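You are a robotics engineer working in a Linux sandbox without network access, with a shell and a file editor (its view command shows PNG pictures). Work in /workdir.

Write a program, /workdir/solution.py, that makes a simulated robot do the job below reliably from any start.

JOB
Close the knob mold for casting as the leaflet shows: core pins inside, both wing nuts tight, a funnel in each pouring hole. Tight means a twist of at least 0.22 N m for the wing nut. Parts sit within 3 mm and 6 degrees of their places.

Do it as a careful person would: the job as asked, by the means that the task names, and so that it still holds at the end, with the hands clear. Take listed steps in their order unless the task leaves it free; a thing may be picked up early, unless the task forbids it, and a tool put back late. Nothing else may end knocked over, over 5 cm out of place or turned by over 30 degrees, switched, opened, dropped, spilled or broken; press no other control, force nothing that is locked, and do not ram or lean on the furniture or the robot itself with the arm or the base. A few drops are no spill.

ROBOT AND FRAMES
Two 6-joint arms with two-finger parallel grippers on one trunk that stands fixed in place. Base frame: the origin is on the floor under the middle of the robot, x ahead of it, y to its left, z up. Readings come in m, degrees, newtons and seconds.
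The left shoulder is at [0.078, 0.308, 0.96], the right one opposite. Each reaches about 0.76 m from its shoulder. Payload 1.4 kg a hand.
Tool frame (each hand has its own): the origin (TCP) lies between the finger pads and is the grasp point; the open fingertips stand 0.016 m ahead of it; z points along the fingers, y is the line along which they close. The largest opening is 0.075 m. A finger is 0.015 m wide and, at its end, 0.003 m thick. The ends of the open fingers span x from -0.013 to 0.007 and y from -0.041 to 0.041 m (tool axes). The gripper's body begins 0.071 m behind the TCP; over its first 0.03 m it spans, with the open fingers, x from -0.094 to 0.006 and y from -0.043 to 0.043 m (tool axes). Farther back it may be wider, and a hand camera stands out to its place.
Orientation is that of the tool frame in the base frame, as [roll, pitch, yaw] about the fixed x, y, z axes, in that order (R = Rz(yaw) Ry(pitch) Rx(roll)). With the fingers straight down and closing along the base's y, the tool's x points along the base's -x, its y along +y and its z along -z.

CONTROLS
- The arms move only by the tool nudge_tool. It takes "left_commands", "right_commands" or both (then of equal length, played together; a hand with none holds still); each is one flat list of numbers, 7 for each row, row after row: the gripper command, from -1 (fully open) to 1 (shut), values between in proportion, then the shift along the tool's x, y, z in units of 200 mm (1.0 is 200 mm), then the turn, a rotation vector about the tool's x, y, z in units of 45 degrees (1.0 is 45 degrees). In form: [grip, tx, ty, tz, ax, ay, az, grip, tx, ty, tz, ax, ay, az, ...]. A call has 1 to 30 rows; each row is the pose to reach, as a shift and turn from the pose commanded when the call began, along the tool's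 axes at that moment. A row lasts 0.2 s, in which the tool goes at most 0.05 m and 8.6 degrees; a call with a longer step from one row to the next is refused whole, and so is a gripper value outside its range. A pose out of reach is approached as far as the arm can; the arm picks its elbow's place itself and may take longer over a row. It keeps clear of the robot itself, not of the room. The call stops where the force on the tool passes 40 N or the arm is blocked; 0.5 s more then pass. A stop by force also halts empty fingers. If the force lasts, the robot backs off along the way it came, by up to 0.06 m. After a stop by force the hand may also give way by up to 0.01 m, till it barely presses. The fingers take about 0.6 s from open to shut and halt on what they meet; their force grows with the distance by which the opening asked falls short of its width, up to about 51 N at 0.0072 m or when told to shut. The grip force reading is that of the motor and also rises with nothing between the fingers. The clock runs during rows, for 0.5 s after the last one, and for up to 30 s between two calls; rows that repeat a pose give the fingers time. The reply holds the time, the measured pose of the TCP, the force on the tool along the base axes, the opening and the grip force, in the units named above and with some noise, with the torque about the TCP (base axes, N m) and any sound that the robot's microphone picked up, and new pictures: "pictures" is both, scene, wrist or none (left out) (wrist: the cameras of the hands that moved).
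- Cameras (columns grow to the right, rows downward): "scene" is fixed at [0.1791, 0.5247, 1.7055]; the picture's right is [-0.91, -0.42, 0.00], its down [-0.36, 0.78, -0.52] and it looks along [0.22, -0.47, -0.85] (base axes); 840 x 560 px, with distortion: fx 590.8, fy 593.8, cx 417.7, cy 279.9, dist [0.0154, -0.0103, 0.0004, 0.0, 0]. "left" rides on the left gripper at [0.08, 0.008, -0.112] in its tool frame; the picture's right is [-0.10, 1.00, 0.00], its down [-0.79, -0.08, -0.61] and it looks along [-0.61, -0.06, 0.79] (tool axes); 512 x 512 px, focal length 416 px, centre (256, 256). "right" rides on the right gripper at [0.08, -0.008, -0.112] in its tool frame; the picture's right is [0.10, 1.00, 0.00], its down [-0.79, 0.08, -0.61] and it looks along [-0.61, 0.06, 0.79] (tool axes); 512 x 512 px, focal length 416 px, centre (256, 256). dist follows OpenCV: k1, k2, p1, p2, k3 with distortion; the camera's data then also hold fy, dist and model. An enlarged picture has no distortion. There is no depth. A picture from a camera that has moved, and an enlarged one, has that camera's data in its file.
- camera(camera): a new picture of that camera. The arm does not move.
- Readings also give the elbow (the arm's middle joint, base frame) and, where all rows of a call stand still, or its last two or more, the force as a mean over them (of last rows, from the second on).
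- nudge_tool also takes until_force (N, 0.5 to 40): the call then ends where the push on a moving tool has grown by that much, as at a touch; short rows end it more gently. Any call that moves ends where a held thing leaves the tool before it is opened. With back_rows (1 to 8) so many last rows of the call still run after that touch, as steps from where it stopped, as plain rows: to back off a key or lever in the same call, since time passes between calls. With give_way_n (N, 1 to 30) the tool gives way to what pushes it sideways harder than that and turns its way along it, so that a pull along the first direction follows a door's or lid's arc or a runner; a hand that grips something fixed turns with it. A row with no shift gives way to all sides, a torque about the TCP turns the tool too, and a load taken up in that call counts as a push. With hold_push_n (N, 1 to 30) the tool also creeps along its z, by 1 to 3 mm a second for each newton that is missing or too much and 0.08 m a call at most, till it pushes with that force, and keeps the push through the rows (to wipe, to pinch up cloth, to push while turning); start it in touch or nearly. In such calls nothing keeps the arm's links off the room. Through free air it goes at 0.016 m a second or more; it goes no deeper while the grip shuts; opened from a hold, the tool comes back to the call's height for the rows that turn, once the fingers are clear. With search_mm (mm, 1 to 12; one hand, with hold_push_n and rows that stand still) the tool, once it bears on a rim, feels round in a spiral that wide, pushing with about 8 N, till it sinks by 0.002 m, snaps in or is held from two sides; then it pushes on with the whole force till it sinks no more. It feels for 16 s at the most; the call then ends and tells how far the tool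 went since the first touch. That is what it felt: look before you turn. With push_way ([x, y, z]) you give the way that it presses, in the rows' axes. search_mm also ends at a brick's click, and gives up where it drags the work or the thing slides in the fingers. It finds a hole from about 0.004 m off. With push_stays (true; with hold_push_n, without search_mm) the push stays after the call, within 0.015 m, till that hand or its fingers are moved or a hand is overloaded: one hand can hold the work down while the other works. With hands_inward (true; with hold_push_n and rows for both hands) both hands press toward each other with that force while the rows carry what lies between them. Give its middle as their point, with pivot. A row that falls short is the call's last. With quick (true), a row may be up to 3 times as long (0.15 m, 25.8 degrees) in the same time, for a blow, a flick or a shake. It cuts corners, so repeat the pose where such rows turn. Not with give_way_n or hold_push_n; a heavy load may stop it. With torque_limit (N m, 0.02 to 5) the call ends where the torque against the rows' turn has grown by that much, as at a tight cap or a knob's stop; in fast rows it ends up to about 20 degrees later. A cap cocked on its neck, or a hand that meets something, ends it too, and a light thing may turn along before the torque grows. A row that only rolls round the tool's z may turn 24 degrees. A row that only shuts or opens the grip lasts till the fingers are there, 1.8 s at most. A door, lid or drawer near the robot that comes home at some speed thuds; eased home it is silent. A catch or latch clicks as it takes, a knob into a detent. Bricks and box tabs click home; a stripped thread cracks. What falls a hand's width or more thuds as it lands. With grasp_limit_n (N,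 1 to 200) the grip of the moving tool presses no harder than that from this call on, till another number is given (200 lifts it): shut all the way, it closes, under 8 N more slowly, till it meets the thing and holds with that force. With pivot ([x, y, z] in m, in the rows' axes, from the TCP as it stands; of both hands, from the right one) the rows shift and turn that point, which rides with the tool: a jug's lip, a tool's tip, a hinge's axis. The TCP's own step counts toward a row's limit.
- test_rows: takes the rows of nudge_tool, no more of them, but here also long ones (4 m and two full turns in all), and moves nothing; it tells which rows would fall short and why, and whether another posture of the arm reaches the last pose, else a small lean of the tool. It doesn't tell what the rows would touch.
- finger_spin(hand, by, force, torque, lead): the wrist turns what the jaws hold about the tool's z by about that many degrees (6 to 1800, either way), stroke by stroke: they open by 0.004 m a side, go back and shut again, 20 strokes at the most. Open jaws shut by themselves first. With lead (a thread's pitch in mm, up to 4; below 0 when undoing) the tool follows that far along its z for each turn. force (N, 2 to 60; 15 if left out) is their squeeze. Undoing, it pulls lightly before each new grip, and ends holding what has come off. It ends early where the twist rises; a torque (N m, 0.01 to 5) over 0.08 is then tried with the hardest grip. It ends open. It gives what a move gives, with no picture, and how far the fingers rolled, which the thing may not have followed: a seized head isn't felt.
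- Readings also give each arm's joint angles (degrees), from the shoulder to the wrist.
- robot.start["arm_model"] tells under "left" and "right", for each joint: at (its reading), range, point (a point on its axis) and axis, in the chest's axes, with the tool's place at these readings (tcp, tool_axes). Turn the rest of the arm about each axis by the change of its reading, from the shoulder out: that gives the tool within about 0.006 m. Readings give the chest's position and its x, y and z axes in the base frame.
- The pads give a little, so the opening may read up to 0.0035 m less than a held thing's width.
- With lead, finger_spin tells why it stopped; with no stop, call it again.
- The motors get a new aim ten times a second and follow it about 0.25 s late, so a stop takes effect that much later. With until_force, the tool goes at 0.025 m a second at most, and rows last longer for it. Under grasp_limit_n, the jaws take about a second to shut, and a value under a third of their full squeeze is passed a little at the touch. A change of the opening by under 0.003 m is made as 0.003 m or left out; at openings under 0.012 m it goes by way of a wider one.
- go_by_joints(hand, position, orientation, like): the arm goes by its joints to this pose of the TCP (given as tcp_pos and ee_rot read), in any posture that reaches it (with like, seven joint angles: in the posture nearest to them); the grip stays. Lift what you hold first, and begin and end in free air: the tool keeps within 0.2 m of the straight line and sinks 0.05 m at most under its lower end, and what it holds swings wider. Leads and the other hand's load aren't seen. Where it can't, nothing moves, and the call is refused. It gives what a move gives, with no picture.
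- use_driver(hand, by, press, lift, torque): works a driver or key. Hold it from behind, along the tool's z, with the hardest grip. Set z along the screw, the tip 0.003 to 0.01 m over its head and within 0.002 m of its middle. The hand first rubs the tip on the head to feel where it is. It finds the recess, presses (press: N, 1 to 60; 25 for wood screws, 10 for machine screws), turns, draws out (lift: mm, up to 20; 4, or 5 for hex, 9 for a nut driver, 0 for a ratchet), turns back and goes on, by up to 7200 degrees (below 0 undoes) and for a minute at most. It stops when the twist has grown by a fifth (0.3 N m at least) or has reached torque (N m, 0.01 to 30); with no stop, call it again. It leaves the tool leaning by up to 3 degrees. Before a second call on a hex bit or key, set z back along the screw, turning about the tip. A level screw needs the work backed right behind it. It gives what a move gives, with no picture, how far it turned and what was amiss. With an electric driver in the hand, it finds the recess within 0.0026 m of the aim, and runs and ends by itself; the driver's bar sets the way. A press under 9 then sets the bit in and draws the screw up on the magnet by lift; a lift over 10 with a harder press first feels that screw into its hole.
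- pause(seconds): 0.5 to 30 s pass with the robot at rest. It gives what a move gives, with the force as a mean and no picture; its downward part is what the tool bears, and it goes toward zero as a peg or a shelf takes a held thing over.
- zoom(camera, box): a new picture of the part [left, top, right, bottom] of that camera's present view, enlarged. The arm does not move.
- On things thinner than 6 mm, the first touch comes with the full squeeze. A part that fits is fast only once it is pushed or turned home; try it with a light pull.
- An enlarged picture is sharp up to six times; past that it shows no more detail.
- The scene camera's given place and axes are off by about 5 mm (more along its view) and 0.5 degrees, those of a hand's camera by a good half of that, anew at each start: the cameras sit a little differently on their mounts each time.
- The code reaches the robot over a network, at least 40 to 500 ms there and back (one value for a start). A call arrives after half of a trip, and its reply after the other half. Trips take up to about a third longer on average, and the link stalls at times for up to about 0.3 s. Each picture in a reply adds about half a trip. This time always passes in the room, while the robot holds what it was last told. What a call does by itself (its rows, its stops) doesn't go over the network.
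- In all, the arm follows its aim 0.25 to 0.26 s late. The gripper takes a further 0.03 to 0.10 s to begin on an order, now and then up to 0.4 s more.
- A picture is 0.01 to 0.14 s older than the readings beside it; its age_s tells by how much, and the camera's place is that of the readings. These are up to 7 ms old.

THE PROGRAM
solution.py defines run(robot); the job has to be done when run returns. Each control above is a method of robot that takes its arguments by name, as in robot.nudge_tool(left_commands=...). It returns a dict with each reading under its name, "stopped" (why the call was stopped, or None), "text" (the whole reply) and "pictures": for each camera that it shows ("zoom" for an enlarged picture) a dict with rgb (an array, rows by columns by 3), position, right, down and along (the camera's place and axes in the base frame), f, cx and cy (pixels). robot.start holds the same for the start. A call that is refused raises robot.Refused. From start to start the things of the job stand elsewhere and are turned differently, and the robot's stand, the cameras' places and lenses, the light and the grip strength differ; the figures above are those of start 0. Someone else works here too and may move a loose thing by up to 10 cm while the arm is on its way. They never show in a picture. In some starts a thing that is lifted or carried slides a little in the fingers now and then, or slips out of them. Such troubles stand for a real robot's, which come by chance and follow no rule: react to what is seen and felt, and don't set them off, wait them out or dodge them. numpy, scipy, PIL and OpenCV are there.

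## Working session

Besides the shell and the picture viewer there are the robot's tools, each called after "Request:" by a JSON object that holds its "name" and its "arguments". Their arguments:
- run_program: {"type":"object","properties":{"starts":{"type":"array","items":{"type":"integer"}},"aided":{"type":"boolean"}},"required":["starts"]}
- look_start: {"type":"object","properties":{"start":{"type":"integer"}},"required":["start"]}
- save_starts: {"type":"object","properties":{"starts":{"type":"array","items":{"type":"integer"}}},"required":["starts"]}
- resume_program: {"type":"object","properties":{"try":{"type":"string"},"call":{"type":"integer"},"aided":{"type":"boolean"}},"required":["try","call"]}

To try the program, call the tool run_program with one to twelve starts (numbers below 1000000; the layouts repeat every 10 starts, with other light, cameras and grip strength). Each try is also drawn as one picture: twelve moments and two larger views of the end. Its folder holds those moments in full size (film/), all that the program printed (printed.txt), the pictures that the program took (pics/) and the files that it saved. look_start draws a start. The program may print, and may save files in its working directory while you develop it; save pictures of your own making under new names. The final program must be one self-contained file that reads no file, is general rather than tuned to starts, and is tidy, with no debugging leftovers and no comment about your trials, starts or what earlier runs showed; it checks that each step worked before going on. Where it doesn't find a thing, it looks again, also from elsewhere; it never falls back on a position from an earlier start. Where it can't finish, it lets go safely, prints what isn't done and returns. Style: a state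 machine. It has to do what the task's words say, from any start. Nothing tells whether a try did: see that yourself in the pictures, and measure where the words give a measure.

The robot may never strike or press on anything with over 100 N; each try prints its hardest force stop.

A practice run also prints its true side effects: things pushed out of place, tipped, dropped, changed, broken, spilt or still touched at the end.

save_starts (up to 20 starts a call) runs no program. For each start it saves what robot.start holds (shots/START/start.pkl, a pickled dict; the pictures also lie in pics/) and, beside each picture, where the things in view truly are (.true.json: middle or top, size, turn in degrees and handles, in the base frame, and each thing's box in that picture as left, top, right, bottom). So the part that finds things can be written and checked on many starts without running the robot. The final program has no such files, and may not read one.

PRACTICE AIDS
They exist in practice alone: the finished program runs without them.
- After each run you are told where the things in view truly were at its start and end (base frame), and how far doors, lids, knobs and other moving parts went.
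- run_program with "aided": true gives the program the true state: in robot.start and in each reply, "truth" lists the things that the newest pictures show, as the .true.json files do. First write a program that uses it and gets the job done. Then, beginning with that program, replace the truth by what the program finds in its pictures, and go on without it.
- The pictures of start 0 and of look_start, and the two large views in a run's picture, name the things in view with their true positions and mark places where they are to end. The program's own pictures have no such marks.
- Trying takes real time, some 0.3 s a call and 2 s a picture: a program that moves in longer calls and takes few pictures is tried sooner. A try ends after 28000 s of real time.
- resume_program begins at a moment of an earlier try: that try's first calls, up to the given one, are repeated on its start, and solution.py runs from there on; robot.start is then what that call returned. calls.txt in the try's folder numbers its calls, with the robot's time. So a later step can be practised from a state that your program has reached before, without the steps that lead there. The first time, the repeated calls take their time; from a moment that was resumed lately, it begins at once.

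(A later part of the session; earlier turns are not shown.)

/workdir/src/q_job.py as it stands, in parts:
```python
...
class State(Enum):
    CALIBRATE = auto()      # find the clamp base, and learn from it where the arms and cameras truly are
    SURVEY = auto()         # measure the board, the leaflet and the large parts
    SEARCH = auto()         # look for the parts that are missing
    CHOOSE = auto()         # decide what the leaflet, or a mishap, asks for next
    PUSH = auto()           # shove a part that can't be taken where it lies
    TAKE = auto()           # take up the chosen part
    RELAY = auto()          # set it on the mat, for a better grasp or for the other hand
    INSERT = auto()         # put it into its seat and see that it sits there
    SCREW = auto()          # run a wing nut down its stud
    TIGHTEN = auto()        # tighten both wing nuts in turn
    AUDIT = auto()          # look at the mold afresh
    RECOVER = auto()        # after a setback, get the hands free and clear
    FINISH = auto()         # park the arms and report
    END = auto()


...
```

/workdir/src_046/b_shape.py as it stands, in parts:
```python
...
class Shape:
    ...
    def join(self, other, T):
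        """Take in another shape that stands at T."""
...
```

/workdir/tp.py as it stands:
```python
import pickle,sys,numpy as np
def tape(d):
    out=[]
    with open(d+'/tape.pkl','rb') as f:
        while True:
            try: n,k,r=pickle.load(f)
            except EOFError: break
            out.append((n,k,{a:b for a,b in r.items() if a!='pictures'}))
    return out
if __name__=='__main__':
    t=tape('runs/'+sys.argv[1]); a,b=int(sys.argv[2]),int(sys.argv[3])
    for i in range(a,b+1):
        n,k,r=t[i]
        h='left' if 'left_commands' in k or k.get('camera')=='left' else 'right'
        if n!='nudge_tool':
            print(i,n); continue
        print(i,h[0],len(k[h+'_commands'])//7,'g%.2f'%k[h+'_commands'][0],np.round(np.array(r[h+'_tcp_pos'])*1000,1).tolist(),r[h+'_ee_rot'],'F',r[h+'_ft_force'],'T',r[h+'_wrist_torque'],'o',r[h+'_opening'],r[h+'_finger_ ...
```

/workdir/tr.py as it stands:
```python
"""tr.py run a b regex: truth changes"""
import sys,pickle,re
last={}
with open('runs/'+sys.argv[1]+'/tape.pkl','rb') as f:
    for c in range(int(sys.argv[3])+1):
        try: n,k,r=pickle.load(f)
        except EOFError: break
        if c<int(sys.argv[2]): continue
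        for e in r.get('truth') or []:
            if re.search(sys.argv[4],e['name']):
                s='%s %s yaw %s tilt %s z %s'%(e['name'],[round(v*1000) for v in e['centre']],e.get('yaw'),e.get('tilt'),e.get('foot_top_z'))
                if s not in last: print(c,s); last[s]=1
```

```bash
cd /workdir; grep -l leant runs/047_*/log.txt; grep -c leant runs/047_start8[68]/log.txt; cat > trb.py <<'EOF'
# base/pink moves > 3mm between truth sightings
from tp import *
for run in sys.argv[1:]:
    t=tape('runs/'+run); last=None; out=[]
    for i,(n,k,r) in enumerate(t):
        for e in r.get('truth') or []:
            if e['name']=='clamp base':
                c=np.array([e['centre'][0]*1000,e['centre'][1]*1000,e['yaw']])
                if last is None: last=c
                if np.abs(c-last).max()>4: out.append('%d:%s'%(i,(c-last).round().astype(int).tolist())); last=c
    print(run,' '.join(out).replace(', ',','))
EOF
python3 trb.py 047_start8{0,1,2,3,4,7,8}; awk -F'[][ ]' '$2>=520 && $2<=1200' runs/047_start80/log.txt | grep -E "tighten|twists|nudge|SETB" | cut -c1-210 | sed 's/; the commanded.*//' | head -40
```

```text
runs/047_start86/log.txt
runs/047_start88/log.txt
runs/047_start86/log.txt:2
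runs/047_start88/log.txt:3
047_start80 1075:[5,0,-1] 1114:[6,11,7] 1169:[21,5,0] 1171:[-17,-1,0] 1176:[-5,-115,-4]
047_start81 291:[-17,12,-9]
047_start82 192:[13,44,20]
047_start83 
047_start84 
047_start87 
047_start88 
[613 1271s] <nudge_tool> {} stopped in row 3 (left hand): the force on the tool passed its limit at 40 N (the readings are from after the stop)
[613 1271s] twists -0.10/0/11/5 0.09/2/15/5 0.14/4/14/5 0.12/6/15/3 0.07/3/11/3 0.16/3/14/4 0.12/0/11/4 0.06/0/11/3 0.05/0/11/3 0.09/0/15/3 0.10/0/15/5 0.11/0/11/7 0.21/0/24/6 0.13/0/14/9 C 0.15/1/13/10 C 0.09/
[618 1276s] tighten left False 214 19.5
[659 1342s] twists -0.03/0/16/9 C -0.04/0/16/13 C 0.05/0/17/15 C 0.15/0/17/15 C 0.10/0/18/16 C 0.15/2/17/14 C 0.20/4/18/16 C 0.19/2/15/12 C 0.13/2/17/13 C 0.15/2/18/13 C 0.06/0/16/11 C 0.07/3/16/11 C 0.21/3/17/
[662 1344s] tighten left False 124 62.8
[675 1369s] <nudge_tool> {} stopped in row 2 (left hand): the arm was blocked (hand on something outside)
[703 1398s] twists -0.04/0/18/5 0.05/0/18/4 0.06/0/18/3 0.00/0/18/3 -0.03/0/2/5 0.00/0/22/3 0.07/0/20/3 0.03/0/21/3 0.06/0/19/4 0.03/0/21/4 0.04/0/21/4 0.02/0/22/5 0.04/0/18/6 0.06/0/20/6 0.04/0/21/6 0.09/0/21/
[708 1402s] tighten left False 214 -12.1
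[742 1456s] <nudge_tool> {} stopped in row 4 (left hand): the held thing left the tool
[744 1460s] <nudge_tool> {} stopped in row 3 (left hand): the held thing left the tool
[748 1466s] <nudge_tool> {} stopped in row 3 (left hand): the held thing left the tool
[768 1494s] twists -0.03/0/16/7 -0.05/0/14/7 0.06/0/14/8 C 0.12/0/17/8 0.09/0/16/7 0.13/0/14/7 0.16/0/16/7 0.19/0/20/12 C 0.13/0/16/9 C 0.05/0/17/12 C 0.06/0/19/16 C 0.06/0/16/11 C 0.07/0/17/11 C 0.03/0/17/9 C 
[773 1497s] tighten left False 214 -69.1
[816 1553s] twists -0.07/0/17/3 0.02/0/16/2 0.04/0/17/1 0.03/0/17/2 0.06/0/17/3 0.09/0/17/4 0.05/0/16/4 0.03/0/17/5 0.04/0/18/6 0.01/0/16/7 0.09/0/17/7 0.06/0/17/8 0.03/0/18/8 C 0.04/0/16/8 0.03/0/16/8 C 0.11/0
[821 1557s] tighten left False 218 -26.1
[867 1628s] <nudge_tool> {} stopped in row 3 (left hand): the held thing left the tool
[867 1628s] twists -0.03/0/14/9 C 0.02/0/14/11 C 0.06/0/16/13 C 0.09/0/16/12 C 0.07/0/16/12 C 0.16/2/16/11 C 0.15/2/16/12 C 0.16/3/18/13 C 0.23/4/15/13 C 0.10/0/17/9 C 0.14/1/15/10 C 0.12/2/16/11 C 0.14/2/14/11
[872 1632s] tighten left False 139 71.7
[895 1666s] <nudge_tool> {} stopped in row 2 (left hand): the force on the tool passed its limit at 40 N (the readings are from after the stop)
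[899 1671s] twists 0.00/0/12/4 0.08/0/15/6 0.11/0/15/7 0.05/1/10/9 C 0.20/3/16/7 0.21/5/17/10 C 0.16/2/17/9 C 0.22/3/15/9 C 0.25/2/18/10 C 0.02/0/1/9 C 0.06/0/18/10 C 0.11/0/16/2 [-2.2 -0.7 1.8 -0.6 0.2 3.6]
[904 1675s] tighten left False 78.8 32.1
[946 1742s] <nudge_tool> {} stopped in row 2 (left hand): the held thing left the tool
[970 1779s] twists -0.02/2/15/9 C 0.10/2/14/9 C 0.10/2/15/10 C 0.12/0/15/8 C 0.04/1/18/8 0.09/0/14/7 0.01/0/13/8 C 0.03/0/18/12 C 0.03/0/18/12 C 0.04/0/18/17 C 0.05/0/16/17 C 0.00/0/17/14 C 0.10/0/16/13 C 0.00/
[975 1783s] tighten left False 214 24.9
[1032 1862s] twists -0.02/0/21/6 0.04/0/17/4 -0.01/0/18/5 0.03/0/19/2 0.01/0/29/5 0.01/0/0/3 0.01/0/-1/12 C 0.01/0/-1/7 0.04/0/1/11 C 0.00/0/-1/5 0.04/0/-1/8 0.03/0/-2/11 C -0.02/0/-1/9 C 0.05/0/-1/12 C 0.05/0/
[1035 1864s] tighten left False 218 29.8
[1080 1944s] <nudge_tool> {} stopped in row 4 (left hand): the force on the tool passed its limit at 40 N (the readings are from after the stop)
[1082 1947s] <nudge_tool> {} stopped in row 4 (left hand): the arm was blocked (hand on something outside)
[1084 1949s] <nudge_tool> {} stopped in row 4 (left hand): the arm was blocked (hand on something outside)
[1086 1952s] <nudge_tool> {} stopped in row 4 (left hand): the arm was blocked (hand on something outside)
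[1088 1955s] <nudge_tool> {} stopped in row 3 (left hand): the arm was blocked (hand on something outside)
[1090 1958s] <nudge_tool> {} stopped in row 3 (left hand): the arm was blocked (hand on something outside)
[1092 1960s] <nudge_tool> {} stopped in row 3 (left hand): the arm was blocked (hand on something outside)
[1094 1963s] <nudge_tool> {} stopped in row 4 (left hand): the arm was blocked (hand on something outside)
[1096 1966s] <nudge_tool> {} stopped in row 4 (left hand): the arm was blocked (hand on something outside)
[1098 1969s] <nudge_tool> {} stopped in row 4 (left hand): the arm was blocked (hand on something outside)
[1100 1972s] <nudge_tool> {} stopped in row 4 (left hand): the arm was blocked (hand on something outside)
[1102 1975s] <nudge_tool> {} stopped in row 4 (left hand): the arm was blocked (hand on something outside)
[1104 1978s] <nudge_tool> {} stopped in row 4 (left hand): the arm was blocked (hand on something outside)
[1105 1978s] twists 0.02/2/9/15 C 0.02/2/9/17 C 0.02/2/9/15 C -0.02/2/12/15 C 0.03/2/10/17 C 0.05/2/9/16 C 0.09/1/12/18 C 0.05/1/9/19 C 0.00/1/12/19 C 0.01/0/9/26 C 0.04/0/9/24 C -0.01/0/8/27 C -0.03/0/9/22 C -
```

```bash
cd /workdir; for s in 80 81 82 83 84 87 88; do echo -n "$s: "; grep -E "\] tighten" runs/047_start$s/log.txt | awk '{printf "%s%s/%.0f/%.0f ", substr($4,1,1), substr($5,1,1),$6,$7}'; echo; done; awk -F'[][ ]' '$2>=540 && $2<=620' runs/047_start80/log.txt | grep -vE "mold|nudge" | cut -c1-700; python3 tp.py 047_start80 574 614 j | cut -c1-170 | awk 'NR<8 || NR>26';  python3 tr.py 047_start80 540 620 nut | cut -c1-90
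```

```text
80: lF/214/20 lF/124/63 lF/214/-12 lF/214/-69 lF/218/-26 lF/139/72 lF/79/32 lF/214/25 lF/218/30 lF/218/7 lF/184/32 rF/112/67 rF/154/-68 rT/152/-88 rT/98/55 rT/60/3 
81: rF/214/18 lF/218/19 lF/112/77 lF/214/-2 lF/218/-13 lF/218/7 lF/218/14 lF/214/-14 lF/212/-14 lT/34/4 lT/36/3 
82: lF/218/-0 lF/214/23 lF/218/-23 lF/218/1 lT/45/13 lF/212/-13 lT/43/0 lT/47/1 
83: lF/218/20 lF/218/27 lF/218/0 lF/214/4 lF/218/0 lF/214/-2 lT/212/-14 lF/214/-12 lT/36/-4 lT/43/1 
84: lF/218/13 lF/139/-86 lF/218/4 lF/218/-8 lF/218/0 rF/158/-66 lF/218/6 rF/212/-17 lT/212/-16 rT/36/1 
87: lF/158/-70 lF/218/16 lF/214/-4 lF/214/-1 lF/218/2 lT/204/-14 lF/214/-6 lT/52/4 lF/214/-1 lT/36/4 lT/111/66 lT/36/1 
88: lF/218/16 lF/214/17 lF/214/8 lF/218/7 lF/214/-3 lF/214/-6 lF/218/-0 lT/206/-18 lT/118/69 lT/32/-1 
[541 1133s] stroke 5 [-0.01, -0.05, 0.08] None
[544 1142s] stroke 6 [-0.02, -0.03, 0.09] None
[547 1144s] nut 0.699 [-81.4, 2.2, 82.3] 79.2 57.3
[551 1161s] stroke 1 [-0.07, -0.09, 0.09] None
[554 1172s] stroke 2 [-0.01, -0.02, 0.11] None
[557 1174s] nut 0.773 [-82.0, 1.3, 79.6] 78.5 59.4
[561 1191s] stroke 1 [-0.07, 0.03, 0.12] None
[564 1193s] nut 0.754 [-82.1, 1.1, 78.9] 78.2 -123
[568 1210s] stroke 1 [0.03, -0.07, 0.08] None
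[571 1212s] nut 0.776 [-82.1, 1.2, 78.2] 77.5 57.2
[571 1212s] >> CHOOSE
[571 1212s] >> TIGHTEN
[575 1224s] nut 0.803 [81.9, -0.1, 78.2] 78 -173
[613 1271s] twists -0.10/0/11/5 0.09/2/15/5 0.14/4/14/5 0.12/6/15/3 0.07/3/11/3 0.16/3/14/4 0.12/0/11/4 0.06/0/11/3 0.05/0/11/3 0.09/0/15/3 0.10/0/15/5 0.11/0/11/7 0.21/0/24/6 0.13/0/14/9 C 0.15/1/13/10 C 0.09/0/13/6 0.15/2/14/5 0.16/4/12/6 0.18/3/14/5 0.17/3/14/6 0.19/2/16/8 C 0.11/2/14/8 C 0.18/2/15/8 C 0.17/2/16/7 0.17/0/13/8 0.13/0/13/7 0.14/1/13/8 0.18/0/13/9 C -0.02/0/4/7 [-6.9 0.7 -4.2 0.3 1.7 8.7]
[616 1273s] unrest [0.3 -1.6 1.3 -0.3 -0.3 0. ]
[618 1276s] nut 0.806 [82.1, 1.1, 77.8] 77.7 168
[618 1276s] tighten left False 214 19.5
574 camera
575 zoom
576 l 21 g0.31 [533.9, 102.0, 878.1] [-173.6, -1.3, -97.0] F [5.4, -3.5, 0.6] T [-0.04, 0.03, -0.03] o 0.0262 0.1  [17.8, 50.7, 0.0, 55.6, 67.2, 89.9, 100.9]
577 l 2 g0.31 [534.2, 101.7, 852.8] [-173.5, -1.9, -96.8] F [-1.8, 0.2, 1.5] T [0.05, -0.01, -0.05] o 0.0262 0.0  [17.7, 51.3, 0.0, 60.5, 61.5, 89.3, 101.0]
578 l 1 g0.44 [532.2, 102.1, 852.5] [-174.0, -2.0, -96.8] F [0.3, -0.9, 2.3] T [0.02, -0.06, 0.01] o 0.0216 1.5  [17.6, 51.2, 0.0, 60.6, 62.0, 89.1, 101.0]
579 l 2 g0.44 [529.5, 102.3, 845.8] [-174.8, -0.9, -97.1] F [-1.9, 1.1, 11.4] T [-0.15, -0.05, -0.1] o 0.0212 0.5  [18.0, 51.9, 0.0, 60.7, 62.1, 90.1, 101.0]
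580 l 2 g0.44 [530.5, 104.5, 844.0] [-174.6, -0.2, -103.4] F [0.3, 0.0, 14.8] T [-0.11, -0.06, 0.09] o 0.0216 2.5  [17.7, 53.4, 0.0, 58.3, 63.0, 90.2, 94.3]
600 l 1 g0.44 [526.4, 98.6, 844.5] [175.7, 11.9, 124.7] F [2.3, -1.9, 13.5] T [-0.05, 0.28, 0.17] o 0.0218 3.1  [25.1, 57.2, 0.0, 50.0, 60.4, 87.8, -29.5]
601 l 1 g0.44 [527.4, 96.0, 842.8] [175.4, 10.7, 117.3] F [1.3, 0.0, 16.3] T [-0.07, 0.3, 0.19] o 0.0216 2.3  [25.6, 58.5, 0.0, 48.0, 62.3, 87.3, -36.4]
602 l 2 g0.44 [528.9, 102.0, 853.5] [173.6, 11.7, 123.4] F [7.7, -3.9, 0.0] T [-0.05, -0.03, -0.09] o 0.0212 0.0  [25.2, 55.7, 0.0, 50.9, 60.1, 89.5, -30.6]
603 l 3 g0.44 [526.0, 97.0, 842.2] [174.9, 8.9, 109.7] F [0.9, -0.8, 14.1] T [0.05, 0.27, 0.11] o 0.0216 1.8  [26.1, 58.6, 0.0, 47.8, 63.6, 87.5, -43.6]
604 l 3 g0.44 [528.3, 103.3, 851.4] [173.3, 9.5, 115.9] F [-4.3, 1.9, -0.2] T [-0.03, -0.01, -0.02] o 0.0212 0.0  [25.6, 56.9, 0.0, 49.2, 62.4, 89.4, -37.8]
605 l 3 g0.44 [525.9, 97.3, 841.6] [175.1, 7.8, 102.2] F [-4.7, 2.3, 14.8] T [0.01, 0.29, 0.18] o 0.0216 1.6  [26.4, 59.0, 0.0, 47.3, 65.0, 87.0, -50.9]
606 l 3 g0.44 [530.1, 103.0, 856.7] [172.9, 8.3, 108.5] F [-7.2, 3.6, -0.7] T [-0.05, 0.0, -0.04] o 0.0212 0.0  [25.9, 57.2, 0.0, 47.4, 64.5, 89.1, -44.9]
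607 l 3 g0.44 [525.4, 99.7, 841.3] [175.1, 6.0, 95.3] F [3.6, -2.2, 16.1] T [0.07, 0.27, 0.17] o 0.0216 2.2  [26.7, 59.0, 0.0, 47.4, 66.2, 87.5, -57.7]
608 l 1 g0.44 [525.2, 99.9, 842.5] [175.3, 4.8, 87.6] F [4.1, -2.4, 13.3] T [-0.03, -0.03, 0.17] o 0.0212 0.1  [27.0, 58.6, 0.0, 48.0, 67.1, 87.6, -65.1]
609 l 1 g0.44 [525.6, 101.5, 842.7] [175.7, 3.9, 80.1] F [2.8, -1.3, 13.4] T [-0.02, -0.04, 0.13] o 0.0212 0.2  [27.1, 58.1, 0.0, 49.0, 67.6, 87.6, -72.6]
610 l 1 g0.44 [525.3, 102.7, 843.0] [175.4, 3.1, 72.8] F [5.5, -1.8, 13.4] T [-0.02, 0.03, 0.14] o 0.0212 0.6  [27.1, 56.1, 0.0, 52.8, 66.1, 87.7, -79.8]
611 l 1 g0.44 [524.5, 104.3, 843.3] [175.2, 1.9, 65.3] F [1.6, -1.2, 12.9] T [-0.07, -0.02, 0.18] o 0.0212 0.5  [27.3, 54.1, 0.0, 56.7, 64.3, 88.3, -87.3]
612 l 2 g0.44 [532.2, 105.8, 863.0] [173.0, 1.7, 72.0] F [-6.3, 3.3, -1.2] T [-0.05, 0.0, -0.06] o 0.0212 0.0  [27.1, 54.1, 0.0, 52.5, 66.2, 89.5, -80.8]
613 l 3 g0.44 [526.4, 103.4, 850.2] [174.5, 1.4, 61.8] F [1.0, 0.0, 3.7] T [-0.06, 0.03, -0.02] o 0.0212 0.1 stopped in row 3 (left hand): the force  [27.3, 52.9, 0.0, 57
614 l 5 g0.44 [530.9, 101.2, 880.4] [174.0, 3.8, 79.8] F [-7.7, 2.7, -1.6] T [-0.04, -0.16, 0.0] o 0.0212 0.2  [27.0, 57.3, 0.0, 42.1, 73.7, 88.1, -72.9]
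540 wing nut [525, -47, 845] yaw -30.0 tilt 0 z [0.833, 0.856]
540 wing nut [527, 117, 842] yaw 97.0 tilt 0 z [0.83, 0.853]
541 wing nut [525, -47, 844] yaw 149.0 tilt 0 z [0.833, 0.856]
542 wing nut [525, -47, 844] yaw 150.0 tilt 0 z [0.833, 0.856]
544 wing nut [525, -47, 844] yaw -33.0 tilt 0 z [0.832, 0.855]
551 wing nut [525, -47, 843] yaw 148.0 tilt 0 z [0.831, 0.854]
552 wing nut [525, -47, 843] yaw 149.0 tilt 0 z [0.831, 0.854]
554 wing nut [525, -47, 842] yaw -31.0 tilt 0 z [0.831, 0.854]
561 wing nut [524, -47, 842] yaw 146.0 tilt 0 z [0.83, 0.853]
568 wing nut [524, -47, 841] yaw -33.0 tilt 0 z [0.83, 0.853]
569 wing nut [524, -47, 841] yaw -34.0 tilt 0 z [0.83, 0.853]
580 wing nut [527, 117, 842] yaw 94.0 tilt 0 z [0.83, 0.853]
581 wing nut [527, 117, 842] yaw 87.0 tilt 0 z [0.83, 0.853]
582 wing nut [527, 117, 842] yaw 79.0 tilt 0 z [0.83, 0.853]
583 wing nut [527, 117, 842] yaw 76.0 tilt 0 z [0.83, 0.853]
584 wing nut [527, 117, 842] yaw 69.0 tilt 0 z [0.83, 0.853]
585 wing nut [527, 117, 842] yaw 64.0 tilt 0 z [0.83, 0.853]
586 wing nut [527, 117, 842] yaw 59.0 tilt 0 z [0.83, 0.853]
587 wing nut [527, 117, 842] yaw 51.0 tilt 0 z [0.83, 0.853]
588 wing nut [527, 117, 842] yaw 43.0 tilt 0 z [0.83, 0.853]
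589 wing nut [527, 117, 842] yaw 34.0 tilt 0 z [0.83, 0.853]
590 wing nut [527, 117, 842] yaw 27.0 tilt 0 z [0.83, 0.853]
591 wing nut [527, 117, 842] yaw 20.0 tilt 0 z [0.83, 0.853]
592 wing nut [527, 117, 842] yaw 14.0 tilt 0 z [0.83, 0.853]
594 wing nut [527, 117, 842] yaw 7.0 tilt 0 z [0.83, 0.853]
596 wing nut [527, 117, 842] yaw -2.0 tilt 0 z [0.83, 0.853]
597 wing nut [527, 117, 842] yaw -13.0 tilt 0 z [0.83, 0.853]
598 wing nut [527, 117, 842] yaw -22.0 tilt 0 z [0.83, 0.853]
599 wing nut [527, 117, 841] yaw -30.0 tilt 0 z [0.83, 0.853]
600 wing nut [527, 117, 841] yaw -38.0 tilt 0 z [0.83, 0.853]
601 wing nut [527, 117, 841] yaw -45.0 tilt 0 z [0.83, 0.853]
603 wing nut [527, 117, 841] yaw -53.0 tilt 0 z [0.83, 0.853]
605 wing nut [527, 117, 841] yaw -60.0 tilt 0 z [0.83, 0.853]
607 wing nut [527, 117, 841] yaw -67.0 tilt 0 z [0.83, 0.853]
608 wing nut [527, 117, 841] yaw -73.0 tilt 0 z [0.83, 0.853]
609 wing nut [527, 117, 841] yaw -79.0 tilt 0 z [0.83, 0.853]
610 wing nut [527, 117, 841] yaw -86.0 tilt 0 z [0.83, 0.853]
611 wing nut [527, 117, 841] yaw -94.0 tilt 0 z [0.83, 0.853]
612 wing nut [528, 117, 841] yaw -94.0 tilt 0 z [0.83, 0.853]
613 wing nut [524, -47, 841] yaw -35.0 tilt 0 z [0.83, 0.853]
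613 wing nut [528, 117, 841] yaw -104.0 tilt 0 z [0.83, 0.853]
```

```bash
cd /workdir && wc -l src/*.py && cat src/g_arm.py
```

```text
   103 src/a_geo.py
   150 src/b_shape.py
   130 src/c_parts.py
   214 src/d_view.py
   165 src/e_kinds.py
    94 src/f_kin.py
   205 src/g_arm.py
    97 src/h_room.py
   143 src/i_plan.py
   294 src/k_cell.py
   212 src/l_find.py
   362 src/n_bench.py
   130 src/p_nuts.py
   222 src/q_job.py
  2521 total


# ---------------------------------------------------------------- one arm

class Setback(Exception):
    """A step did not work out."""


class Arm:
    """An arm and its camera. Poses are true ones; joint angles are as the motors read them."""

    MOUNTS = {'left': ((-28.45, -31.38, 91.8), (80.3, 7.9, -111.6)),
              'right': ((-30.56, -27.78, 81.12), (80.3, -7.9, -111.0))}
    SWING = np.array([1.3, 2.0, 1.8, 1.8, 1.8, 1.8]) * DEG       # enough to take up a joint's friction and play
    STIFFNESS = np.array([80, 80, 80, 10, 10, 10])               # N m to the radian

    def __init__(self, robot, hand):
        self.robot, self.hand = robot, hand
        self.chain = Chain(robot.start, hand)
        self.reply = robot.start
        self.errors = np.zeros(12)      # joint offsets, shift of the foot, turn of the tool
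        self.mount = frame(rot(np.array(self.MOUNTS[hand][0]) * DEG), np.array(self.MOUNTS[hand][1]) * MM)
        self.given_mount = inv(self.reading()) @ camera_pose(robot.start['pictures'][hand])
        self.aim = self.read()          # the joints as last commanded
        self.friction = np.array([0.25, 0.7, 0.55, 0.42, 0.42, 0.42]) * DEG     # how far a motor trails its aim
        self.droop, self.droop_gain = np.zeros(6), np.full(6, 0.5)              # and how far it is off besides
        self.grip = -1.0
        self.load = None                # the thing in the fingers, and its pose in the tool's frame
        self.side = np.sign(self.chain.foot[1])
        self.berth = self.fence = None  # the tool's pose when parked, and the y at which the other arm's room begins

    # -- readings

    def value(self, name):
        return np.array(self.reply[f'{self.hand}_{name}'], float)

    def reading(self):
        return frame(Rotation.from_euler('xyz', self.value('ee_rot'), degrees=True).as_matrix(), self.value('tcp_pos'))

    def read(self):
        return self.chain.solve(self.reading())

    def opening(self):
        return float(self.value('opening'))

    def pose(self, q=None):
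        q, e = self.read() if q is None else q, self.errors
        return shift(*e[6:9]) @ self.chain.pose(q + e[:6]) @ frame(rot(e[9:]))

    def joints(self, T):
        e = self.errors
        return self.chain.solve(shift(*-e[6:9]) @ T @ frame(rot(-e[9:])), Chain.LEAST_BEND + e[2]) - e[:6]

    def room(self, T, opening=0.05):
        """How far (radians) the arm is from a joint's limit, or from meeting the robot, at each pose."""
        q = self.joints(T)
        limits = np.minimum(self.chain.room(q), self.chain.room(q + self.errors[:6]))
        across = np.min([self.side * (T[..., 1, 3] - back * T[..., 1, 2] - self.fence) for back in (0, 0.17)], axis=0)
        gaps = np.min([self.chain.clearance(q, T) - 0.085, self.chain.headroom(q, opening), across], axis=0)
        return np.minimum(limits, gaps / 0.15)

    # -- pictures

    def snap(self, points):
        """A picture from the hand as the robot gives it, enlarged to the given points, if any."""
        if points is not None:
            pixels = np.clip(View(self.robot.start['pictures'][self.hand], self.pose() @ self.mount).project(points), 0, 511)
            side = float(np.clip(np.ptp(pixels, axis=0).max(), 96, 512))
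            corner = np.clip((pixels.min(0) + pixels.max(0) - side) / 2, 0, 512 - side)
            if side < 440:
                return self.robot.zoom(camera=self.hand, box=[int(v) for v in (*corner, *(corner + side))])['pictures']['zoom']
        return self.robot.camera(camera=self.hand)['pictures'][self.hand]

    def picture(self, points=None):
        """A view from the hand at rest; the hand itself is noted as being in the way."""
        for _ in range(3):
            picture = self.snap(points)
            since = gap(camera_pose(picture), self.reading() @ self.given_mount)
            if norm(since[:3]) < 3 * MM and norm(since[3:]) < 0.3 * DEG:
                break
            note('unrest', since)
            self.reply = self.robot.pause(seconds=1.0)
        view = View(picture, self.pose() @ self.mount)
        view.screens.append((self, gripper_solids(self.opening()), self.pose(), 1.0 * MM))
        return view

    # -- motion

    def follow(self, motor, aim):
        """Where the motors come to stand for an aim."""
        return np.clip(motor, aim - self.droop - self.friction, aim - self.droop + self.friction)

    def send(self, steps, **options):
        """One call, with a row for each step (a pose in the frame of the tool as last commanded)."""
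        rows = [(self.grip, *(step[:3, 3] / 0.2), *(rotvec(step[:3, :3]) / (45 * DEG))) for step in steps]
        self.reply = self.robot.nudge_tool(**{f'{self.hand}_commands': np.ravel(rows).tolist()}, **options)
        if self.load and 'left the tool' in (self.reply['stopped'] or ''):
            self.lost_track()
            raise Setback(f'the {self.load[0].kind.name} slipped out of the fingers')
        return self.reply['stopped']

    def play(self, aims, free=True, **options):
        """Run through aims for the joints, one to a row. Returns why the run was stopped, if it was."""
        rows, last = [], self.aim
        pace = 3 if options.get('quick') else 1
        for q in aims:
            way = gap(self.chain.pose(q), self.chain.pose(last)) / pace
            angle = max(norm(way[3:]), np.abs(q - last).max() / pace)
            count = int(max(1, np.ceil(norm(way[:3]) / 0.045), np.ceil(angle / (8 * DEG))))
            rows += [last + (q - last) * (i + 1) / count for i in range(count)]
            last = q
        motor, side = self.read(), np.zeros(6)
        for first in range(0, len(rows), 30):
            back = inv(self.chain.pose(self.aim))
            stopped = self.send([back @ self.chain.pose(q) for q in rows[first:first + 30]], **options)
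            if stopped or 'out of reach' in self.reply['text']:
                self.lost_track()
                return stopped or 'out of reach'
            for self.aim in rows[first:first + 30]:
                before, motor = motor, self.follow(motor, self.aim)
                side = np.where(motor != before, np.sign(motor - before), side)
        if free:
            miss = np.abs(side) * (motor - self.read())
            self.droop += self.droop_gain * miss
            self.friction = np.clip(self.friction + 0.12 * side * miss * (self.droop_gain < 0.3), 0.1 * DEG, 1.5 * DEG)
            self.droop_gain = np.where(side != 0, np.maximum(0.55 * self.droop_gain, 0.2), self.droop_gain)
        return None

    def lost_track(self):
        self.aim = self.read()
        self.droop_gain = np.full(6, 0.9)

    def lead(self, path):
        """The aims that take the joints along a path, in spite of their friction."""
        motor, aim, aims = self.read(), self.aim, []
        for q in path:
            aim = np.where(np.abs(q - motor) > 0.04 * DEG, q + self.droop + np.sign(q - motor) * self.friction, aim)
            motor = self.follow(motor, aim)
            aims.append(aim)
        return aims

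    def sides(self, T):
        """The way that each joint turns on the way down to a pose; idle ones turn so as to undo each other."""
        q = self.joints(T)
        down, jacobian = q - self.joints(raised(T, 0.02)), self.chain.jacobian(q)
        sides = np.where(down < 0, -1.0, 1.0)
        sides[[0, 4, 5]] = 1, -np.sign(jacobian[:3, 0] @ jacobian[:3, 4]), 1
        return sides

    def stroke(self, T, sides, height=20 * MM, **options):
        """Swing up and come down to a pose, with each joint coming from its side: this repeats closely."""
        q, over = self.joints(T), self.joints(raised(T, height))
        path = [over - sides * self.SWING] * 2 + [over - sides * self.SWING / 2, over, (over + q) / 2, q]
        rise = self.lead([over, over]) if self.pose()[2, 3] < T[2, 3] + height / 2 else []
        return self.play(rise + [p + self.droop + sides * self.friction for p in path], **options)

    def bear(self, T, force):
        """Go to a pose and push down there with a force."""
        q = self.joints(T)
        return self.play([self.lead([q])[0] - force * self.chain.jacobian(q)[2] / self.STIFFNESS], free=False)

    def line(self, a, b, step=25 * MM):
        """Joint angles along the straight line between two poses, without the first."""
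        way = gap(b, a)
        count = int(max(1, np.ceil(norm(way[:3]) / step), np.ceil(norm(way[3:]) / (5 * DEG))))
        return list(self.joints(np.array([moved(a, way * (i + 1) / count) for i in range(count)])))

    def glide(self, T, step=25 * MM, **options):
        return self.play(self.lead(self.line(self.pose(), T, step)), **options)

    def reach(self, T, within=1.0 * MM, tries=3):
        """Glide to a pose in free air, and again while it is missed."""
        for _ in range(tries):
            if self.glide(T, 12 * MM):
                return False
            if norm(gap(self.pose(), T)[:3]) < within:
                return True
        return False

    def set_opening(self, opening, **options):
        self.grip = float(np.clip(1 - 2 * opening / 0.075, -1, 1))
        return self.play([self.aim], free=False, **options)


def calibrate(arms, sightings, landmark):
    """Fit the arms' errors and a level landmark's place to sightings (arm, joints, pose in the camera's frame).

    Returns the landmark's pose and how badly each sighting fits."""
    doubt = np.r_[np.tile(np.r_[np.full(6, 2 * DEG), 5 * MM, 5 * MM, 12 * MM, np.full(3, 0.7 * DEG)], len(arms)), 1, 1, 1]

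    def misses(x):
        for arm, errors in zip(arms, x[:-3].reshape(-1, 12)):
            arm.errors = errors
        place = moved(landmark, np.r_[x[-3:-1], 0, 0, 0, x[-1]])
        return np.array([gap(arm.pose(q) @ arm.mount @ seen, place) for arm, q, seen in sightings]) \
            / np.repeat([1.5 * MM, 0.35 * DEG], 3)

    x = np.r_[np.concatenate([arm.errors for arm in arms]), 0, 0, 0]
    for tolerance in (1e4, 1e4, 4, 4, 4):
        miss = misses(x)
        slope = np.stack([(misses(x + 1e-5 * e) - miss) / 1e-5 for e in np.eye(len(x))], -1)
        weight = (1 + (miss ** 2).mean(1) / tolerance) ** -0.5
        A, b = (slope * weight[:, None, None]).reshape(-1, len(x)), (miss * weight[:, None]).ravel()
        x = x - np.linalg.solve(A.T @ A + np.diag(doubt ** -2.0), A.T @ b + x / doubt ** 2)
    return moved(landmark, np.r_[x[-3:-1], 0, 0, 0, x[-1]]), np.sqrt((misses(x) ** 2).mean(1))
```

```bash
cd /workdir && cat src/p_nuts.py
```

```text
# ---------------------------------------------------------------- turning the wing nuts

class Fitter(Bench):
    """Turns a nut with both fingertips, a little apart, against its wings: half a turn to a stroke."""

    ROLLS = np.arange(105, -106, -15)
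    PITCH = 1.25 * MM
    LOWEST = PLATE.seats[0][2, 3] + PLATE_TOP * MM
    THREADED = NUT.seats[0][2, 3] - 3 * MM
    TWIST = 0.5         # N m; up to 0.2 of that is the friction of wrist and fingertips, and 0.22 counts as tight

    def __init__(self, robot):
        super().__init__(robot)
        self.run_in = set()     # nuts that are down at the plate

    def circuit(self, arm, nut, height):
        """Poses for one stroke with the fingertips at a height, each leaning outward as far as the arm needs; None if it can't."""
        centre = apply(self.base.pose, (*nut.seat[:2, 3], height))
        out = unit((centre - arm.chain.foot) * (1, 1, 0))
        poses = np.array([[shift(*centre) @ turn(np.cross(out, EZ), lean * DEG) @ tool_turn(heading(out) / DEG + roll)
                           @ shift(3 * MM, 0, -15 * MM) for lean in range(0, 37, 2)] for roll in self.ROLLS])
        room = np.minimum(arm.room(poses), arm.room(raised(poses, 0.02)) + 2 * DEG) / DEG
        cost = np.where(room > 4, np.maximum(9 - room, 0) + 1.2 * np.arange(poses.shape[1]), np.inf)
        return poses[np.arange(len(poses)), cost.argmin(1)] if np.isfinite(cost).any(1).all() else None

    def visit(self, nut):
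        """Bring the better placed hand over a nut, and measure the nut's height and the way its wings point."""
        options = [(arm, self.circuit(arm, nut, nut.seat[2, 3] + 8 * MM)) for arm in self.arms]
        options = [(arm, poses) for arm, poses in options if poses is not None]
        if not options:
            raise Setback('a wing nut is out of reach')
        arm, poses = min(options, key=lambda option: norm(nut.pose[:2, 3] - option[0].chain.foot[:2])
                         - 0.05 * (option[0] in self.working))
        arm.grip = 1 - 2 * 0.026 / 0.075
        self.travel(arm, raised(poses[len(poses) // 2], 0.03))
        self.spot_nut(arm, nut)
        return arm

    def sight_nut(self, arm, nut):
        """A fit of a nut on its stud, in the base's frame, from where the hand is."""
        views = [arm.picture()]
        if not self.spot_mold(views, 0.02):
            return best_of([])
        views.append(arm.picture(nut.corners(14 * MM)))
        self.spot_mold(views, 0, 1)
        turns = [nut.pose @ turn(EZ, angle * DEG) for angle in range(0, 180, 8)]
        found = search_pose(views[1], NUT.shape, turns, 5 * MM, nut, keep=5, longest=0.045)
        fit = best_of(fit_pose(views[1:], NUT.shape, T, spread((1, 1, 1), (1, 1, 8)), 2.5 * MM, nut) for _, T in found)
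        on_base = inv(self.base.pose) @ fit.pose
        ray = on_base[:3, 3] - apply(inv(self.base.pose), views[1].pose[:3, 3])
        height = on_base[2, 3] + ray[2] * np.dot(nut.seat[:2, 3] - on_base[:2, 3], ray[:2]) / max(ray[:2] @ ray[:2], 1e-3)
        note('nut', fit.support, (on_base[:3, 3] / MM).round(1).tolist(), height / MM, heading(on_base[:3, 0]) / DEG)
        trace('nut', views[1], [(NUT.shape, fit.pose), (self.mold(), self.base.pose)])
        highest = self.LOWEST + 1.5 * MM if nut in self.run_in else NUT.seats[0][2, 3]
        seat = frame(flat(on_base)[:3, :3], (*nut.seat[:2, 3], np.clip(height, self.LOWEST, highest)))
        return Fit(seat, fit.support, fit.count)

    def spot_nut(self, arm, nut):
        """Measure a nut on its stud; returns how far it has been screwed on since it was last seen, within half a turn."""
        fit = self.sight_nut(arm, nut)
        for other in (4, 10):
            poses = self.circuit(arm, nut, nut.seat[2, 3] + 8 * MM) if fit.support < 0.55 else None
            if poses is not None:
                self.travel(arm, raised(poses[other], 0.035))
                fit = best_of([fit, self.sight_nut(arm, nut)])
        if fit.support < 0.45:
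            if nut.seat[2, 3] > self.THREADED:
                self.lose(nut)
            raise Setback('a wing nut is not to be seen on its stud')
        turned = wrap(heading(nut.seat[:3, 0]) - heading(fit.pose[:3, 0]), np.pi)
        nut.seat, nut.pose = fit.pose, self.base.pose @ fit.pose
        return turned

    def engage(self, arm, nut, height):
        """Set the fingertips down behind the wings. Returns the poses of this stroke."""
        poses = self.circuit(arm, nut, height)
        if poses is None:
            raise Setback('a wing nut is out of reach')
        behind = [(heading(T[:3, 1]) - heading(nut.pose[:3, 0])) % np.pi for T in poses]
        poses = poses[next(i for i, angle in enumerate(behind) if 70 * DEG < angle < 112 * DEG):]
        self.travel(arm, raised(poses[0], nut.seat[2, 3] + 0.03 - height))
        arm.glide(poses[0], 12 * MM)
        return poses

    def run_down(self, arm, nut, strokes):
        """Turn a free-running nut by so many strokes. Tells whether it has met resistance."""
        height = nut.seat[2, 3] + 8 * MM
        poses = self.engage(arm, nut, height)
        for count in range(1, strokes + 1):
            stopped = arm.play(arm.lead(arm.joints(poses[1:])), free=False, quick=True, torque_limit=0.2)
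            note('stroke', count, arm.value('wrist_torque').tolist(), stopped)
            last, poses = poses[-1], self.circuit(arm, nut, height - count * self.PITCH / 2)
            if stopped or count == strokes or poses is None:
                break
            back = [last @ turn(EZ, -15 * DEG), *raised(poses[-2::-2], 0.023), raised(poses[0], 0.023)]
            arm.play(arm.lead(arm.joints(np.array(back))), quick=True)
            arm.glide(poses[0], 12 * MM)
        self.disengage(arm)
        return bool(stopped)

    def tighten(self, arm, nut):
        """One stroke in small steps, with the fingertips bearing on the plate: that closes the mold and keeps it
        from sliding. Tells whether the nut came to withstand the twist, and how far the fingers have turned."""
        poses = self.engage(arm, nut, self.LOWEST + 3 * MM)
        arm.set_opening(0.021)
        path = [moved(a, gap(b, a) * i / 8) for a, b in zip(poses, poses[1:]) for i in range(8)] + [poses[-1]]
        at, tight, log = 0, False, []
        while at < len(path) and not tight:
            arm.bear(path[at], 18)
            twist, spread_by = arm.value('wrist_torque')[2], arm.value('finger_force')
            strayed = norm(apply(inv(path[at]) @ arm.pose(), (0, 0, 0.015))[:2])
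            log.append('%.2f/%.0f/%.0f/%.0f' % (twist, spread_by, arm.value('ft_force')[2], strayed / MM))
            tight = twist > self.TWIST + 0.1 or twist > self.TWIST and spread_by > 9
            if strayed > 8 * MM and twist < 0.3:
                log.append('C')
                arm.play(arm.lead([arm.joints(raised(path[max(at - 4, 0)], MM))]), free=False)
            at += 4 if twist < 0.22 and spread_by < 4 else 2 if twist < 0.33 else 1
        note('twists', *log, gap(arm.pose(), path[min(at, len(path) - 1)]))
        self.disengage(arm)
        return tight, at * 15 / 8 * DEG

    @staticmethod
    def disengage(arm):
        """Take the fingers off the wings and lift them clear."""
        eased = arm.pose() @ turn(EZ, -18 * DEG)
        for _ in range(3):
            if not arm.play(arm.lead(arm.joints(np.array([eased, raised(eased, 0.015), raised(eased, 0.035)]))), free=False):
                break
```

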